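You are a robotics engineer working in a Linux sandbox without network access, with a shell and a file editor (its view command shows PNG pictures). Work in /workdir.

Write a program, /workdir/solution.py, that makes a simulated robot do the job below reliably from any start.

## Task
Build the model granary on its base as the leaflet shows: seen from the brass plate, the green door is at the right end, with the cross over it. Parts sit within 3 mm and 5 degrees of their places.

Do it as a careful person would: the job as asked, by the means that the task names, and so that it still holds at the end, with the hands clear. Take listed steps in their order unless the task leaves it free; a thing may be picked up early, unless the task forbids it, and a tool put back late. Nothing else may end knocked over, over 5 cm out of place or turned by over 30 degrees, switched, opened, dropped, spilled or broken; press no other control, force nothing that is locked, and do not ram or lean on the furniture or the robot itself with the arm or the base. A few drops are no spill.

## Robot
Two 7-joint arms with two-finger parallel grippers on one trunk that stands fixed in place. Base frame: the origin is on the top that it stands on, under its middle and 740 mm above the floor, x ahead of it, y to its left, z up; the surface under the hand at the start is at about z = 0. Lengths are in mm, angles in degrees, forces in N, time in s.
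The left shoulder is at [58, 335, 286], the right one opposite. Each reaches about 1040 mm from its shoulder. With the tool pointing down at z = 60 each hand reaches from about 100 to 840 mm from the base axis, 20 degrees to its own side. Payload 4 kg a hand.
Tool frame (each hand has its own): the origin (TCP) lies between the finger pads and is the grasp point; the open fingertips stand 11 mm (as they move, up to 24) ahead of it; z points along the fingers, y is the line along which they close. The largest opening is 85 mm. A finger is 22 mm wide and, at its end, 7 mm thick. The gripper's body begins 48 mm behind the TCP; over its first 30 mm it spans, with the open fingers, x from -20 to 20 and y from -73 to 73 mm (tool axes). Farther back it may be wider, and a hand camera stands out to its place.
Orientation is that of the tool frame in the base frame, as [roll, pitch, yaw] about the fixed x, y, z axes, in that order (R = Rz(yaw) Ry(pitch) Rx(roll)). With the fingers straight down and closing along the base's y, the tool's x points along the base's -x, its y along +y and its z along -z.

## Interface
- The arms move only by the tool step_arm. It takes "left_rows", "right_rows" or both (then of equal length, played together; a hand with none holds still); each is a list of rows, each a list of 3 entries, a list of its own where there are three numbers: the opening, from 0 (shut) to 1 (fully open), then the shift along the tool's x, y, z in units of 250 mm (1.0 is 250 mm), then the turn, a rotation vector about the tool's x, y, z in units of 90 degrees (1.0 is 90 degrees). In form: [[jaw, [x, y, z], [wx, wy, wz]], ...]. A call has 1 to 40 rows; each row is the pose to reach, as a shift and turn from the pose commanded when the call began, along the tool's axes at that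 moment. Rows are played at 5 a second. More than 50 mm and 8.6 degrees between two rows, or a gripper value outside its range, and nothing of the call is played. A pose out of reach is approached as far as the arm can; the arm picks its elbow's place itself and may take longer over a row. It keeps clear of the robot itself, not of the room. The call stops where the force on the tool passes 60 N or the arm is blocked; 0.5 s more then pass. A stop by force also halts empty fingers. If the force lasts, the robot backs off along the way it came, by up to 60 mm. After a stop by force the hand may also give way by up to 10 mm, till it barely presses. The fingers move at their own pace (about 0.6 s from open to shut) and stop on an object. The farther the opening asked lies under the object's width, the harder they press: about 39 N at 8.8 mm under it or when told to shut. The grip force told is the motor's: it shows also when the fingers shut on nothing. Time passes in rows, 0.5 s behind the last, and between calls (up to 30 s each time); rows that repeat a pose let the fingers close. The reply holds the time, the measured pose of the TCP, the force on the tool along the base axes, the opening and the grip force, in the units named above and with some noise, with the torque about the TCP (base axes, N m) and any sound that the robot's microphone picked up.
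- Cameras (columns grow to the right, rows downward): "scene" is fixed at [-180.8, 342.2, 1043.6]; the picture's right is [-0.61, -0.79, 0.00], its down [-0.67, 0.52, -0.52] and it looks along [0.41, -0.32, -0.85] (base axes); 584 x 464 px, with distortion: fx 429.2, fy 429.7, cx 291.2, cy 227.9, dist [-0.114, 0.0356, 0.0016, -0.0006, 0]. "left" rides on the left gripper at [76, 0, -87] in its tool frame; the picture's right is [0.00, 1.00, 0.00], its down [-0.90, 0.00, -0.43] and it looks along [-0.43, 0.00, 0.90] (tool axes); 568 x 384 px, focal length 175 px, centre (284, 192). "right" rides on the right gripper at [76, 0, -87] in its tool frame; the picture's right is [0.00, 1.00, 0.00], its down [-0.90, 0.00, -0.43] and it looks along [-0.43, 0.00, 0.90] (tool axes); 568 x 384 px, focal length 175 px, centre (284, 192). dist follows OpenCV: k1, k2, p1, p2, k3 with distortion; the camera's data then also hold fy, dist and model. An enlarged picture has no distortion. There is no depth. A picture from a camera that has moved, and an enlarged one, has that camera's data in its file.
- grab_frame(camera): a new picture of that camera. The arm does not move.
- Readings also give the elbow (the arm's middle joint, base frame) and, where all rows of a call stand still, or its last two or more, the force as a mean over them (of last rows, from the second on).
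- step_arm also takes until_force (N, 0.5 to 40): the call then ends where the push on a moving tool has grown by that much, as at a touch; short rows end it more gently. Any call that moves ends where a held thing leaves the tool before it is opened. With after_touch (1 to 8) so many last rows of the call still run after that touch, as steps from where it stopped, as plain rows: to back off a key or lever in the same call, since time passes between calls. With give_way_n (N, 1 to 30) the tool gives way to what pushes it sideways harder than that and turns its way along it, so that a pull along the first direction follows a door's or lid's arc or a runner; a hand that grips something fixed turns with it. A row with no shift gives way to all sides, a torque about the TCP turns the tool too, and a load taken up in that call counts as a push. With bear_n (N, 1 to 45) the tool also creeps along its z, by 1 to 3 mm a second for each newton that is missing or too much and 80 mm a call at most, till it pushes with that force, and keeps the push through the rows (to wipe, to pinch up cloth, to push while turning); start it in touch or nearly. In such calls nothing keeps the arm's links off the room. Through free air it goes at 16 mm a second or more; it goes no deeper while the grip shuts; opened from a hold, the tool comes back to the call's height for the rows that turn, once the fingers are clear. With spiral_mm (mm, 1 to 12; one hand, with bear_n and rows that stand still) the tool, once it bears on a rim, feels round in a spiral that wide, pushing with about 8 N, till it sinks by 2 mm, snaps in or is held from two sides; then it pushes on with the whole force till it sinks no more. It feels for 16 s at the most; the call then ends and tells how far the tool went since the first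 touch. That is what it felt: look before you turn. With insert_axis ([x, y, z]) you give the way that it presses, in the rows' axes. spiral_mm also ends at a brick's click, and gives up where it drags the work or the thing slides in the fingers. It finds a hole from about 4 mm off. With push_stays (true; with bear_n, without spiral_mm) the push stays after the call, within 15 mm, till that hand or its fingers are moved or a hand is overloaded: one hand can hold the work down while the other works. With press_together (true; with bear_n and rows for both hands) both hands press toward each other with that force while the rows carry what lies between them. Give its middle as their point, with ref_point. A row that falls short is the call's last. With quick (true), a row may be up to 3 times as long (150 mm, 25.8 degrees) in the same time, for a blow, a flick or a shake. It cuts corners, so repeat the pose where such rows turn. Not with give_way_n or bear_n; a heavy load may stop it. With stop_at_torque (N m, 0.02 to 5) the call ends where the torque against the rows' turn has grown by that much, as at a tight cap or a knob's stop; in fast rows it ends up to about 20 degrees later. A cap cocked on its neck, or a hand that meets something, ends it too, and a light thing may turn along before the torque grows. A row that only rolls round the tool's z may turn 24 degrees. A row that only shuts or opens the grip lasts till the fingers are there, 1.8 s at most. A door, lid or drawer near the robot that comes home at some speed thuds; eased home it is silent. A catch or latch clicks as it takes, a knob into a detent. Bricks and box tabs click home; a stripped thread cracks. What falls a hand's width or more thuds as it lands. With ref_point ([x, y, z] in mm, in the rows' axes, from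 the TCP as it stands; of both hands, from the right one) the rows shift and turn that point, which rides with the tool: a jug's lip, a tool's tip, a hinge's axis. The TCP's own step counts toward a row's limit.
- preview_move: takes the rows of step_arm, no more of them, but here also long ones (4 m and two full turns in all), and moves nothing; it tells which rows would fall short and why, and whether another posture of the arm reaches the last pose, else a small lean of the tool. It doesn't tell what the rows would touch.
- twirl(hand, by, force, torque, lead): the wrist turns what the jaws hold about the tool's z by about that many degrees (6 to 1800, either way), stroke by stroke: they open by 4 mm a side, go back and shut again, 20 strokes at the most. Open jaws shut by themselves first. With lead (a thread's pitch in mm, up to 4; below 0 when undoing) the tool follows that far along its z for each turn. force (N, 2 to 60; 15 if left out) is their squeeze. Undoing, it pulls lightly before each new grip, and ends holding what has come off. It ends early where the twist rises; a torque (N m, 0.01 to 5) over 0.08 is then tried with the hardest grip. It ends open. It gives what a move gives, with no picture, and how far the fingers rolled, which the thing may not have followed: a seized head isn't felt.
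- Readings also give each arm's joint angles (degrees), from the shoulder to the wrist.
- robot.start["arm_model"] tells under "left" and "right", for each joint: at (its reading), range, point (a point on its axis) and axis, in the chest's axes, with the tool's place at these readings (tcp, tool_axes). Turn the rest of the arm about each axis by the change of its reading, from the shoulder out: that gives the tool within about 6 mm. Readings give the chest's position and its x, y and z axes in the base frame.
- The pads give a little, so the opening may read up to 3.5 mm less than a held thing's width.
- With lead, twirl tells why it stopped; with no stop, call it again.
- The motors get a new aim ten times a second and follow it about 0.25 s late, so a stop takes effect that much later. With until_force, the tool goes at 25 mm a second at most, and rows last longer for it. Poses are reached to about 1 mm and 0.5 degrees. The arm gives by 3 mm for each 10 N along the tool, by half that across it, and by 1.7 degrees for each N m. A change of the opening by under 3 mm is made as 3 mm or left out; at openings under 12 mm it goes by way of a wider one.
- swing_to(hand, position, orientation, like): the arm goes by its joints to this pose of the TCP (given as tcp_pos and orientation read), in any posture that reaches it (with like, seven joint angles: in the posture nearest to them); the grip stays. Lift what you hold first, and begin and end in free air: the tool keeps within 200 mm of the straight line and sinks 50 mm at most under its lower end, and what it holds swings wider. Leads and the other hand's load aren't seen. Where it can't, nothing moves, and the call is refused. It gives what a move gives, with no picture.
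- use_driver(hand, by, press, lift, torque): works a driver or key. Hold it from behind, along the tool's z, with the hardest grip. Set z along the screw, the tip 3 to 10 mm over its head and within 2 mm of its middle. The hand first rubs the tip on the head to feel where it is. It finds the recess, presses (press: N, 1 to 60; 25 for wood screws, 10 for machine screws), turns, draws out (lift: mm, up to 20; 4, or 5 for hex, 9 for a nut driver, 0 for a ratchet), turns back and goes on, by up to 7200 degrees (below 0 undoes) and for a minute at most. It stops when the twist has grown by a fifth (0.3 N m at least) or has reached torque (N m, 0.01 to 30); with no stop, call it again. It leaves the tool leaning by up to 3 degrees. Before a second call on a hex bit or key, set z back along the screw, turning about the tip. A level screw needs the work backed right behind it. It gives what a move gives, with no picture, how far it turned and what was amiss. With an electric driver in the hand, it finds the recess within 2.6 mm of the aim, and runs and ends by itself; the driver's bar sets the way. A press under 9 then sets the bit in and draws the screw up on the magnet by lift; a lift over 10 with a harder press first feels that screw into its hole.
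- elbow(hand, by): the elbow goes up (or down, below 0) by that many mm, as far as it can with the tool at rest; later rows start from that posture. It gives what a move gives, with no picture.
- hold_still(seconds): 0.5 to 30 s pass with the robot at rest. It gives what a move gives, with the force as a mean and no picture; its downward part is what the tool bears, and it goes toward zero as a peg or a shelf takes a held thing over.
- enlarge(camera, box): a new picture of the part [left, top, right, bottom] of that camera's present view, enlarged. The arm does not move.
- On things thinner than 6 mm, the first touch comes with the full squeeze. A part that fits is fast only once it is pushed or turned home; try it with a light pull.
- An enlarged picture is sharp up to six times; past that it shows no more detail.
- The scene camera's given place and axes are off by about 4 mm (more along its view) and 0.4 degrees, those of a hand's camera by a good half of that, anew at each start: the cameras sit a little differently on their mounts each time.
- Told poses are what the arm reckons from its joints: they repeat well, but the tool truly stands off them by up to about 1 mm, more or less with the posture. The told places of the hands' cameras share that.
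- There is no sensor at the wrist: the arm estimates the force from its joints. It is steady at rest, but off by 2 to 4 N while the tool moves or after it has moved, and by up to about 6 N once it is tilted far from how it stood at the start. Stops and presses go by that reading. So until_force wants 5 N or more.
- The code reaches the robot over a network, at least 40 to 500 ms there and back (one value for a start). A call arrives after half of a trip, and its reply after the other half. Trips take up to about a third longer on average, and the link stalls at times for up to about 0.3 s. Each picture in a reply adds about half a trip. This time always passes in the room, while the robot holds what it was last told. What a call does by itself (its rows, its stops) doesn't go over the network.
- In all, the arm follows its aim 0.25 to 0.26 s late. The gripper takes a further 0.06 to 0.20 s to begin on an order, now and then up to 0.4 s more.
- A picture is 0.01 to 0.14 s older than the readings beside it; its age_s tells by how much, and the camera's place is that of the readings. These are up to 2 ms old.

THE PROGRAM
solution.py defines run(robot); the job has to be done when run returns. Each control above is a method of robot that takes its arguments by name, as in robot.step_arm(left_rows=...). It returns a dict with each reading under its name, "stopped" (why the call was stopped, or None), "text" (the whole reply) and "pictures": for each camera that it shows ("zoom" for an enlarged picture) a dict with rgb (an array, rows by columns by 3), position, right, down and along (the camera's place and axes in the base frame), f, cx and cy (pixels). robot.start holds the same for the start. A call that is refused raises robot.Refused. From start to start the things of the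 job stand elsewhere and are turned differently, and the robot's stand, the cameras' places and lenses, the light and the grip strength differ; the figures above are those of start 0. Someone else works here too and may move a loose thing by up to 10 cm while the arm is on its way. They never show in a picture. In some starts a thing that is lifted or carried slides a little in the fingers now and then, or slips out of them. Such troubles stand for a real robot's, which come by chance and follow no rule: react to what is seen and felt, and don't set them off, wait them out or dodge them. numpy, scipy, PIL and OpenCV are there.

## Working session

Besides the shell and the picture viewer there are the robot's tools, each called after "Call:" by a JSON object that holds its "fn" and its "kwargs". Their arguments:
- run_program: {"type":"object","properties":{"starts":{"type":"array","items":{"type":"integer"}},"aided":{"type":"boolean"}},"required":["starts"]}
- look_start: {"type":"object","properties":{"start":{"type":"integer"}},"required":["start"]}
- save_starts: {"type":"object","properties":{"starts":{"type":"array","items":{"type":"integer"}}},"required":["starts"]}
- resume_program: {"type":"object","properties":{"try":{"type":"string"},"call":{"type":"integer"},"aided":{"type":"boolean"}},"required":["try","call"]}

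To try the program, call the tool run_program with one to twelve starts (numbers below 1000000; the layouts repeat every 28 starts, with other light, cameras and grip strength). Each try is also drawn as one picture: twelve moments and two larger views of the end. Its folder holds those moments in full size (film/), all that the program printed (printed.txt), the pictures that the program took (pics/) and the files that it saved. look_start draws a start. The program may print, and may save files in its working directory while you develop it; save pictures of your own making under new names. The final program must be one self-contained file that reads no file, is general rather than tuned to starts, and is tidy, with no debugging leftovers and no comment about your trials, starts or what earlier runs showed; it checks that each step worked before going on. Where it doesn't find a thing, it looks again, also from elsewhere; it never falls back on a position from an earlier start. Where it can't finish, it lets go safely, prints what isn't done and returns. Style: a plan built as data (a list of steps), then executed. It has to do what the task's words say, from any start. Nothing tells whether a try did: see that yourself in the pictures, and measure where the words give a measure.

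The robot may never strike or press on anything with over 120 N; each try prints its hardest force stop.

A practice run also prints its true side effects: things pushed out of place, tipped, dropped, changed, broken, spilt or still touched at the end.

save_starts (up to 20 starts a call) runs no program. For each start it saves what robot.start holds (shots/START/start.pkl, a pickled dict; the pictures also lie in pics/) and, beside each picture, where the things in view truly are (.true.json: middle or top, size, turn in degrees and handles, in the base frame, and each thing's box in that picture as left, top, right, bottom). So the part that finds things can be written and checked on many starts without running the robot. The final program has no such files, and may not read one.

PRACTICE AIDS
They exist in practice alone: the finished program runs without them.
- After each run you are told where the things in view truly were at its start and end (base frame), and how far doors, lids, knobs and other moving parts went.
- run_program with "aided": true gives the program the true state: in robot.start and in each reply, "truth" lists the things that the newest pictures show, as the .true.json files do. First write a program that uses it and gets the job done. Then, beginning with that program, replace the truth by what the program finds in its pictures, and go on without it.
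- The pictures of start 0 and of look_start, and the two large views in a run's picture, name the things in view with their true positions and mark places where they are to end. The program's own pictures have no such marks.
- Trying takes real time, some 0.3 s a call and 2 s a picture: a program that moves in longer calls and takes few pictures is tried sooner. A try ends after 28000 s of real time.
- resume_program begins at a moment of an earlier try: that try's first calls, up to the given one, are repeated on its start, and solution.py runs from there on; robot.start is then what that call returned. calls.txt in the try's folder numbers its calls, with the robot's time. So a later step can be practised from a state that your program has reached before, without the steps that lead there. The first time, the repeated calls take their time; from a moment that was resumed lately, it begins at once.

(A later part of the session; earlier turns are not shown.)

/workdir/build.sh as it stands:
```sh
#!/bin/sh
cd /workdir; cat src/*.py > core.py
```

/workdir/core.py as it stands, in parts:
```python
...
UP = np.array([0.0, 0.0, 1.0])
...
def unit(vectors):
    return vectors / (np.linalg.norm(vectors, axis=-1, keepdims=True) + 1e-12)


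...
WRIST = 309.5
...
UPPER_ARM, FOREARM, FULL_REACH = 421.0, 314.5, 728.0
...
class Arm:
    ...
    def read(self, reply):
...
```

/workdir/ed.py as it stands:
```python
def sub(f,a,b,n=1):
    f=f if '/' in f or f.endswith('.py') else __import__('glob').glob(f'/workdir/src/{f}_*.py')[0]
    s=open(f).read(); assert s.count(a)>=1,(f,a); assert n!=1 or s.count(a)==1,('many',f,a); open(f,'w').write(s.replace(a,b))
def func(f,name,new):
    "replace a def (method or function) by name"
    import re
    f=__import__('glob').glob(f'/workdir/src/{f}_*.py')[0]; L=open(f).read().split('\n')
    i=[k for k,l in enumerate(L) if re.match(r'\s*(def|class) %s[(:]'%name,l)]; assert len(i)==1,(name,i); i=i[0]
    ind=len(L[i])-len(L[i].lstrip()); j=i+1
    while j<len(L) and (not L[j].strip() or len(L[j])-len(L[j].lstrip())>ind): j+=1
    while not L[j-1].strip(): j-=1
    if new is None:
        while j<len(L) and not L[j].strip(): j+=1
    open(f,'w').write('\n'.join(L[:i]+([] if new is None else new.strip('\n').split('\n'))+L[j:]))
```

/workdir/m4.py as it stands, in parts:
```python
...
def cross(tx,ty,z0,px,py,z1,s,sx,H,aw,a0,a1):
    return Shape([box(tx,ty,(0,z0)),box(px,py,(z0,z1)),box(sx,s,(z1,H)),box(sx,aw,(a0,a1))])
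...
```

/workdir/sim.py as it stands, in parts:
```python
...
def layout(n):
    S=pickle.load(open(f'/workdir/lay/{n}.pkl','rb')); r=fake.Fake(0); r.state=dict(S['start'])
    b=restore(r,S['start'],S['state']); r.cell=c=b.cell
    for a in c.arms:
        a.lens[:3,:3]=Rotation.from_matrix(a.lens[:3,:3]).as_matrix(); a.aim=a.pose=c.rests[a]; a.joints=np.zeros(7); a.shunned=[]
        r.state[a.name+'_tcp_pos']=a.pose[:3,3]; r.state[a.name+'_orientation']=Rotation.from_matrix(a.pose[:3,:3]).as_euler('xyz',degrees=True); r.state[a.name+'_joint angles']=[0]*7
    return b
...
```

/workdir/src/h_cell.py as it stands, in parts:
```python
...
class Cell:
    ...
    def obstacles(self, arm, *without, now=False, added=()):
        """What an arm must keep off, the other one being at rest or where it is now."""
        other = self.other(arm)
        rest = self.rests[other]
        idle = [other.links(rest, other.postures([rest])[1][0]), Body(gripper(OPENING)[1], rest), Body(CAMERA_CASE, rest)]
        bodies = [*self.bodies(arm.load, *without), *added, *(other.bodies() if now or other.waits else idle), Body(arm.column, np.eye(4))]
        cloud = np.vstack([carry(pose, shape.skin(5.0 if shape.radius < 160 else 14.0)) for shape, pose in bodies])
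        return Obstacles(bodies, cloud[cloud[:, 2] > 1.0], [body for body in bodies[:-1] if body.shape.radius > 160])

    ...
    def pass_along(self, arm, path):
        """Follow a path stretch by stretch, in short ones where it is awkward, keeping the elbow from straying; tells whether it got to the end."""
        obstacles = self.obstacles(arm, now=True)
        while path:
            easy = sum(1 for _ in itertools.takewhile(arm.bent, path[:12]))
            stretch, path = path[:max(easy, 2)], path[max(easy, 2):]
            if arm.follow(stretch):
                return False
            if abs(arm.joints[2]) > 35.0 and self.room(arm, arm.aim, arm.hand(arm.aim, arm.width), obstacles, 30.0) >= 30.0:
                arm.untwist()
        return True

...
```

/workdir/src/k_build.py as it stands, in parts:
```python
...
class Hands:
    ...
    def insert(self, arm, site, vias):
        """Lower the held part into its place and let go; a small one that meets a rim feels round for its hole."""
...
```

```bash
cd /workdir && cat > /tmp/p.py <<'EOF'
import sys; sys.path.insert(0,'/workdir')
from ed import *
func('f','postures','''
    def swivelled(self, poses, swivel):
        """For tool poses and swivels of the elbow: the wrist's three angles, its distance from the shoulder, and the elbow's place."""
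        poses, swivel = np.asarray(poses)[:, None], np.radians(swivel)[:, None]
        tool = poses[..., :3, 2]
        reach = poses[..., :3, 3] - WRIST * tool - self.shoulder
        span = np.linalg.norm(reach, axis=-1, keepdims=True)
        ahead = reach / span
        side = unit(np.cross(UP, ahead))
        out = np.minimum((span ** 2 + UPPER_ARM ** 2 - FOREARM ** 2) / (2 * span), UPPER_ARM - 0.1)
        elbow = out * ahead + np.sqrt(UPPER_ARM ** 2 - out ** 2) * (np.cos(swivel) * np.cross(ahead, side) + np.sin(swivel) * side)
        fore = unit(reach - elbow)
        hinge, wrist = unit(np.cross(elbow, fore)), unit(np.cross(fore, tool))
        cosines = [(hinge * wrist).sum(-1), (fore * tool).sum(-1), -(wrist * poses[..., :3, 1]).sum(-1)]
        return *np.degrees(np.arccos(np.clip(cosines, -1, 1))), span[..., 0], self.shoulder + elbow

    def postures(self, poses):
        """For tool poses: how awkward the best posture is (0 is easy, infinite is none), and where its elbow lies."""
        swivel = np.arange(-60.0, 61.0, 10.0)
        roll, bend, spin, span, elbow = self.swivelled(poses, swivel)
        cost = (swivel / 68.75) ** 2 + (roll / 120.0) ** 2
        for excess in ((20.0 - bend) / 15.0, (bend - 100.0) / 12.0, (spin - 135.0) / 25.0, (span - 700.0) / 28.0, (275.0 - span) / 23.0):
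            cost += np.maximum(excess, 0.0) ** 2
        cost[(roll > 160.0) | (bend > 113.0) | (spin > 168.0) | (span < 252.0) | (span > FULL_REACH)] = np.inf
        return cost.min(1), elbow[np.arange(len(cost)), cost.argmin(1)]

    def at_ease(self, pose):
        """Whether the wrist is well bent and far from the end of its turn, so that the elbow has no cause to swing out."""
        _, bend, spin, _, _ = self.swivelled([pose], [0.0])
        return bend.item() > 30.0 and spin.item() < 120.0
''')
sub('h','itertools.takewhile(arm.bent, path[:12])','itertools.takewhile(arm.at_ease, path[:12])')
EOF
python3 /tmp/p.py && sh build.sh && tar czf bak/036.tgz src && cat sim.py | head -80; cat e10.py; cat devlog.py; cat inj.py
```

```text
"offline: the whole plan with a kinematic robot and no vision. sim.py LAYOUT.. ; layouts come from lay/N.pkl"
from rs import *
import rs, dev
def layout(n):
    S=pickle.load(open(f'/workdir/lay/{n}.pkl','rb')); r=fake.Fake(0); r.state=dict(S['start'])
    b=restore(r,S['start'],S['state']); r.cell=c=b.cell
    for a in c.arms:
        a.lens[:3,:3]=Rotation.from_matrix(a.lens[:3,:3]).as_matrix(); a.aim=a.pose=c.rests[a]; a.joints=np.zeros(7); a.shunned=[]
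        r.state[a.name+'_tcp_pos']=a.pose[:3,3]; r.state[a.name+'_orientation']=Rotation.from_matrix(a.pose[:3,:3]).as_euler('xyz',degrees=True); r.state[a.name+'_joint angles']=[0]*7
    return b
OUT=[]
Hands.measure=lambda *a,**k: None
Hands.measure_load=lambda *a,**k: None
Hands.tell_tenon=lambda *a: None
_centre=Builder.centre
Builder.centre=lambda s,st: _centre(s,st._replace(within=-1))
rs.keep=lambda *a: None
rs.print=lambda *a: OUT.append('['+' '.join(map(str,a)).replace('the ','')+']')
def pre(s,part,h): h.arm.block=h.grasp.width; OUT.append('%s:%s%.0f/%.0f'%(part.kind.name[:3],h.arm.name[0],h.cost,tilt_of(h.tool))+'x'*(h.exit is not UP)) if h.cost>3 or part.kind.cargo or '-v' in sys.argv else None
wrap_method(Hands,'shut_on',pre)
wrap_method(Hands,'release',lambda s,arm,*a: setattr(arm,'block',0))
wrap_method(Hands,'slide',lambda s,rack,leg: OUT.append('SLIDE'+str(offset(rack.pose,leg.put.site.pose)[[0,1,5]].round())))
wrap_method(Hands,'set_down',lambda s,part,h: OUT.append('DOWN '+part.kind.name[:3]+str(h.site.pose[:2,3].round())+('' if h.site.pose[2,2]>.9 else 'lying')))
wrap_method(Hands,'hand_over',lambda s,part,g,t: OUT.append('PASS '+part.kind.name[:3]+str(g.tool[:3,3].round())+'%.0f>%.0f'%(g.grasp.width,t.grasp.width)))
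wrap_method(Builder,'clear_way',lambda s,part: OUT.append('CLEAR '+part.kind.name[:3]))
_explore=explore
def explore(*a):
    t=time.time()
    for v in _explore(*a): OUT.append('rrt%d/%.0fs'%(len(v),time.time()-t)); yield v
    OUT.append('rrtX/%.0fs'%(time.time()-t))
rs.explore=explore
def go(b,name):
    OUT.clear(); t=time.time()
    try: b.work()
    except Trouble as e: OUT.append('FAIL '+str(e))
    print(name,'%.0fs'%(time.time()-t),' '.join(k for i,k in enumerate(OUT) if i==0 or k!=OUT[i-1])[:700],flush=True)
if __name__=='__main__':
  for n in [a for a in sys.argv[1:] if a[0]!='-']:
    b=layout(n); b.done=1; go(b,n)
_run = run
def run(robot):
    robot=Spy(robot); pickle.dump(robot.start,open('start.pkl','wb')); B=[]
    wrap_method(Builder,'survey',lambda b,s: B.append(b),lambda b,r,s: log('missing',[t.kind.name for t in b.cell.things if t.lost],[offset(np.eye(4),a.mount) for a in b.cell.arms]))
    try: _run(robot)
    except Exception: print('CRASH'); log(traceback.format_exc())
    keep(B[0],'end'); _print('built',len(B[0].built)-1,'t %.0f'%NOW[0],' | '.join(dict.fromkeys(s.replace('slipped out of fingers','slip') for s in SUMMARY))[-600:])


# ---- dev only
import pickle, time, sys, os, traceback, base64, zlib
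np.set_printoptions(precision=2, suppress=True, linewidth=200)
KINDS = {k.name: k for k in list(globals().values()) if isinstance(k, Kind)}
SHAPES = {id(k.shape): k.name for k in KINDS.values()}
ARMS, CALLS, NOW, SAVE, TRUTH = [], [0], [0.0], [True], []
_print, SUMMARY = print, []
def log(*a):
    with open('log.txt', 'a') as f: _print('[%d %.0fs]' % (CALLS[0], NOW[0]), *a, file=f)
def print(*a):
    log('PRINT', *a); SUMMARY.append('%d:' % CALLS[0] + ' '.join(map(str, a)).replace('the ', '')[:60])
class Spy:
    def __init__(s, r):
        s.r, s.start, s.Refused = r, r.start, r.Refused
    def __getattr__(s, n):
        def call(**k):
            CALLS[0] += 1
            rep = getattr(s.r, n)(**k)
            NOW[0] = rep.get('time', NOW[0])
            if rep.get('stopped') or 'sound' in rep.get('text', ''):
                log('  ', n, 'STOP', (rep.get('stopped') or '')[:110], [l for l in rep['text'].split('\n') if 'sound' in l])
            if k.get('bear_n'): log('   BEAR', {a: b for a, b in rep.items() if not a.startswith(('left_', 'right_', 'chest')) and a not in ('text', 'pictures', 'truth', 'time')})
            if n == 'preview_move' and any('short' in a for a in rep): log('   preview', rep['text'][:260].replace('\n', ' | '))
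            with open('replies.txt', 'a') as f: _print('#%d' % CALLS[0], n, {a: (len(b) if a.endswith('rows') else b) for a, b in k.items()}, rep.get('text'), file=f)
            s.last = rep
            for t in rep.get('truth') or ():
                if 'centre' in t: TRUTH.append((CALLS[0], t))
            return rep
        return call
def viewdict(v):
    return dict(jpg=cv2.imencode('.png', v.rgb)[1], pose=v.told, focus=v.focus, centre=v.centre, mount=inverse(v.told) @ v.pose, tint=v.tint, **getattr(v, 'extra', {}))
_enlarge = Arm.enlarge
def enlarge(self, box_):
    before = self.pose
    v = _enlarge(self, box_)
    v.extra = dict(hand=self.name, tool=self.pose, width=self.width, arms=[(a.pose, a.elbow, a.width) for a in ARMS], n=CALLS[0],
                   load=self.load and (self.load.kind.name, self.held), before=before)
    if SAVE[0]:
        os.makedirs('views', exist_ok=True); pickle.dump(viewdict(v), open('views/%04d.pkl' % CALLS[0], 'wb'))
    return v
Arm.enlarge = enlarge
_init = Arm.__init__
def init(self, *a):
    _init(self, *a); ARMS.append(self)
Arm.__init__ = init
FITS = []
_fit = fit
def fit(body, views, others, wide, fine):
    f = _fit(body, views, others, wide, fine)
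    if len(views) <= 3 and sys._getframe(1).f_code.co_name not in ('recognise', 'review', 'hunt'):
        FITS.append(dict(kind=SHAPES.get(id(body.shape)), prior=body.pose, pose=f.pose, views=[v.extra['n'] for v in views], wide=wide, fine=fine, support=f.support,
                         others=[(SHAPES[id(b.shape)], b.pose) for b in others if id(b.shape) in SHAPES], who=sys._getframe(1).f_code.co_name, screens=[len(v.screens) for v in views]))
        log('   fit#%d' % (len(FITS) - 1), FITS[-1]['who'], FITS[-1]['kind'], 'moved', offset(body.pose, f.pose), 'su %.2f n %d' % (f.support, f.count))
        pickle.dump(FITS, open('fits.pkl', 'wb'))
    return f
def wrap_method(cls, name, before=None, after=None):
    old = getattr(cls, name)
    def new(self, *a, **k):
        if before: before(self, *a, **k)
        r = old(self, *a, **k)
        if after: after(self, r, *a, **k)
        return r
    setattr(cls, name, new)
def tilt_of(p): return np.degrees(np.arccos(np.clip(-p[2, 2], -1, 1)))
wrap_method(Hands, 'take_hold', lambda s, part, h: log(' pick', part.kind.name, part.pose[:3, 3], h.arm.name, 'cost %.1f tilt %.0f width %.1f rise %.0f' % (h.cost, tilt_of(h.tool), h.grasp.width, h.site.rise), 'exit', h.exit))
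wrap_method(Hands, 'set_down', lambda s, part, h: log(' set_down', part.kind.name, h.site.pose[:3, 3], 'up', h.site.pose[:3, 2], 'cost %.1f tilt %.0f' % (h.cost, tilt_of(h.tool))))
wrap_method(Hands, 'hand_over', lambda s, part, g, t: log(' hand_over', part.kind.name, g.arm.name, g.tool[:3, 3], g.tool[:3, 2], t.tool[:3, 2]))
wrap_method(Hands, 'slide', lambda s, rack, leg: log(' slide', rack.kind.name, offset(rack.pose, leg.put.site.pose)), lambda s, r, rack, leg: log(' slid, left', offset(rack.pose, leg.put.site.pose)))
wrap_method(Builder, 'clear_way', None, lambda s, r, part: log(' clear_way', part.kind.name, [t.kind.name for t in s.cell.things if t.unwanted]))
wrap_method(Hands, 'descend', None, lambda s, r, arm, tool, step, *a: log('   descend short %.1f' % r, 'err', offset(tool, arm.pose), 'F', arm.force))
wrap_method(Arm, 'set_jaw', None, lambda s, r, w: log('   jaw %.1f -> %.1f %.0fN' % (w, s.width, s.squeeze), 'F', s.force) if s.squeeze > 5 else None)
wrap_method(Builder, 'seat', None, lambda s, r, part, hold, step: log(' placed', step.name, 'off', offset(s.site(step).pose, part.pose), 'in base', (inverse(s.built['base'].pose) @ part.pose)[:3, 3]))
wrap_method(Arm, 'home_in', None, lambda s, r, goal, *a: log('   home_in err', offset(goal, s.pose)))
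wrap_method(Arm, 'watch_load', lambda s, stopped: log('   SLIP', s.load.kind.name, 'at', (s.pose @ s.held)[:3, 3], 'width %.1f' % s.width) if s.load and (s.width < s.grasp.width - 4 or 'left the tool' in (stopped or '')) else None)
wrap_method(Cell, 'search', lambda s, t: log(' search', t.kind.name, t.pose[:3, 3]), lambda s, r, t: log(' found', t.kind.name, t.pose[:3, 3], 'up', t.pose[:3, 2], 'lost', [t.kind.name for t in s.things if t.lost]))
for m in ('put', 'make_room'): wrap_method(Builder, m, lambda s, step: (keep(s, step.name), log('STEP', step.name)))
wrap_method(Builder, 'recover', lambda s, thing: keep(s, 'recover'))
def snapshot(b):
    T = b.cell.things
    ix = lambda t: None if t is None else T.index(t)
    return dict(calls=CALLS[0], done=b.done, things=[(t.kind.name, t.pose, t.place, ix(t.carrier)) for t in T], lost=[t.lost for t in T], more=[{k: v for k, v in t.__dict__.items() if k not in ('kind', 'shape', 'carrier')} for t in T], built={n: ix(t) for n, t in b.built.items()},
                cell={k: getattr(b.cell, k) for k in ('corners', 'bounds')}, rests=[b.cell.rests[a] for a in b.cell.arms],
                arms=[dict({k: v for k, v in a.__dict__.items() if k not in ('robot', 'column', 'load', 'grasp')}, load=ix(a.load), grasp=a.grasp and tuple(a.grasp)) for a in b.cell.arms])
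def restore(robot, start, S):
    robot.start = start
    b = Builder(robot); c = b.cell
    c.things = [Thing(KINDS[n], p) for n, p, _, _ in S['things']]
    for t, (_, _, place, k) in zip(c.things, S['things']): t.place, t.carrier = place, None if k is None else c.things[k]
    [setattr(t, 'lost', l) or setattr(t, 'sunk', 12.0 * bool(t.carrier)) for t, l in zip(c.things, S['lost'])]; [t.__dict__.update(d) for t, d in zip(c.things, S.get('more', ()))]; b.built = {n: c.things[k] for n, k in S['built'].items()}
    c.__dict__.update(S['cell']); c.rests = dict(zip(c.arms, S['rests']))
    for a, d in zip(c.arms, S['arms']):
        a.__dict__.update(d); a.load = None if d['load'] is None else c.things[d['load']]; a.grasp = d['grasp'] and Grasp(*d['grasp'])
    CALLS[0] = S['calls']; b.done = S.get('done', next((k for k, st in enumerate(PLAN) if isinstance(st, Put) and st.name not in b.built), len(PLAN)))
    return b
def keep(b, name):
    if name == 'end': pickle.dump(TRUTH, open('truth.pkl', 'wb'))
    os.makedirs('states', exist_ok=True); pickle.dump(snapshot(b), open('states/%04d_%s.pkl' % (CALLS[0], name.replace(' ', '_')), 'wb'))
wrap_method(Builder, 'centre', lambda s, step: (keep(s, step.name), log('STEP', step.name)), lambda s, r, step: log(' centred', [offset(s.built['base'].pose @ s.built[n].place, s.built[n].pose) for n in step.group[:1]]))
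wrap_method(Arm, 'untwist', lambda s: log('   untwist', s.name, s.joints.round()), lambda s, r: log('        ->', s.joints.round()))

# ---- dev only: forced drops
import random, hashlib
CHANCE = dict(pillar=.1, capstone=.12, floor=.4, wall=.4, roof=.4, cross=.5, pinnacle=.5, **{'door gable': .4, 'plain gable': .4})
class Dropper:
    def __init__(s, r):
        s.r, s.start, s.Refused, s.left = r, r.start, r.Refused, {}
        s.dice = random.Random(hashlib.md5(r.start['pictures']['scene']['rgb'][::50, ::50].tobytes()).hexdigest()); s.done = set()
        def picked(h, r_, part, hold):
            s.left[hold.arm.name] = None
            if id(part) not in s.done and s.dice.random() < CHANCE[part.kind.name]: s.left[hold.arm.name] = s.dice.uniform(5, 420)
            s.done.add(id(part))
        wrap_method(Hands, 'pick', None, picked)
    def __getattr__(s, n): return getattr(s.r, n)
    def step_arm(s, **k):
        for arm in ARMS:
            rows = k.get(arm.name + '_rows')
            if rows and arm.load and s.left.get(arm.name) and len(k) == 1:
                way = np.cumsum(np.linalg.norm(np.diff([[0, 0, 0]] + [r[1] for r in rows], axis=0), axis=1)) * 250
                if way[-1] < s.left[arm.name]: s.left[arm.name] -= way[-1]; continue
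                n = int(np.searchsorted(way, s.left[arm.name])); s.left[arm.name] = None; wide = min(1, (arm.width + 7) / 85)
                rows = rows[:n + 2]; log('   FORCED DROP')
                s.r.step_arm(**{arm.name + '_rows': rows[:n] + [[wide, *r[1:]] for r in rows[n:] + rows[-1:]]}); CALLS[0] += 1
                rep = s.r.step_arm(**{arm.name + '_rows': [[rows[0][0], [0, 0, 0], [0, 0, 0]]]})
                if rep[arm.name + '_gripper_width'] < arm.width - 3: rep['stopped'] = 'the held thing left the tool'
                else: rep['stopped'] = 'caught again'
                return rep
        return s.r.step_arm(**k)
_plain = run
def run(robot): _plain(Dropper(robot))
```

```bash
cd /workdir && export OMP_NUM_THREADS=1 && (timeout 500 python3 sim.py 22 26 19 0 > /tmp/s1.txt 2>&1 & timeout 500 python3 sim.py 24 27 25 8 > /tmp/s2.txt 2>&1; wait); cat /tmp/s1.txt /tmp/s2.txt; cat t79.py
```

```text
22 71s rrt3/0s rrt2/0s rrt3/0s rrt4/1s rrt2/0s DOWN wal[ 451. -432.]
26 77s cap:r4/10 rrt3/0s DOWN cro[ 314. -464.]lying rrt2/0s rrt3/0s DOWN pin[ 336. -418.]
19 43s 
0 43s pil:r5/20 cap:r4/10 cap:r6/0
24 67s SLIDE[-19. -33. -24.] gab:l0/10 pil:l4/40x rrt2/0s DOWN doo[ 671. -131.] DOWN pla[ 671. -131.] pin:l8/20x
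27 71s SLIDE[-38.   0. -24.] gab:l0/20 DOWN doo[610.  88.] DOWN pla[610.  88.] DOWN cro[660.  38.]
25 42s 
8 43s rrt4/0s
from rs import *
b=state('035_start54','0946_cross'); c=b.cell; p=c.of_kind(CROSS)[0]; P=Planner(c,p); site=b.site(PLAN[b.done])
print([(t.kind.name,t.unwanted,t.pose[:3,3]) for t in b.loose()])
print(P.way(site) is not None,P.aside() is not None,P.push() is not None)
```

```bash
cd /workdir && export OMP_NUM_THREADS=1 && python3 t79.py; cat core.py devlog.py e10.py > solution.py; python3 -c "import ast;ast.parse(open('solution.py').read())"
```

```text
[('cross', False, array([ 372.43, -392.12,   40.97])), ('pinnacle', False, array([ 490.1 , -583.02,    3.63]))]
True True True
```

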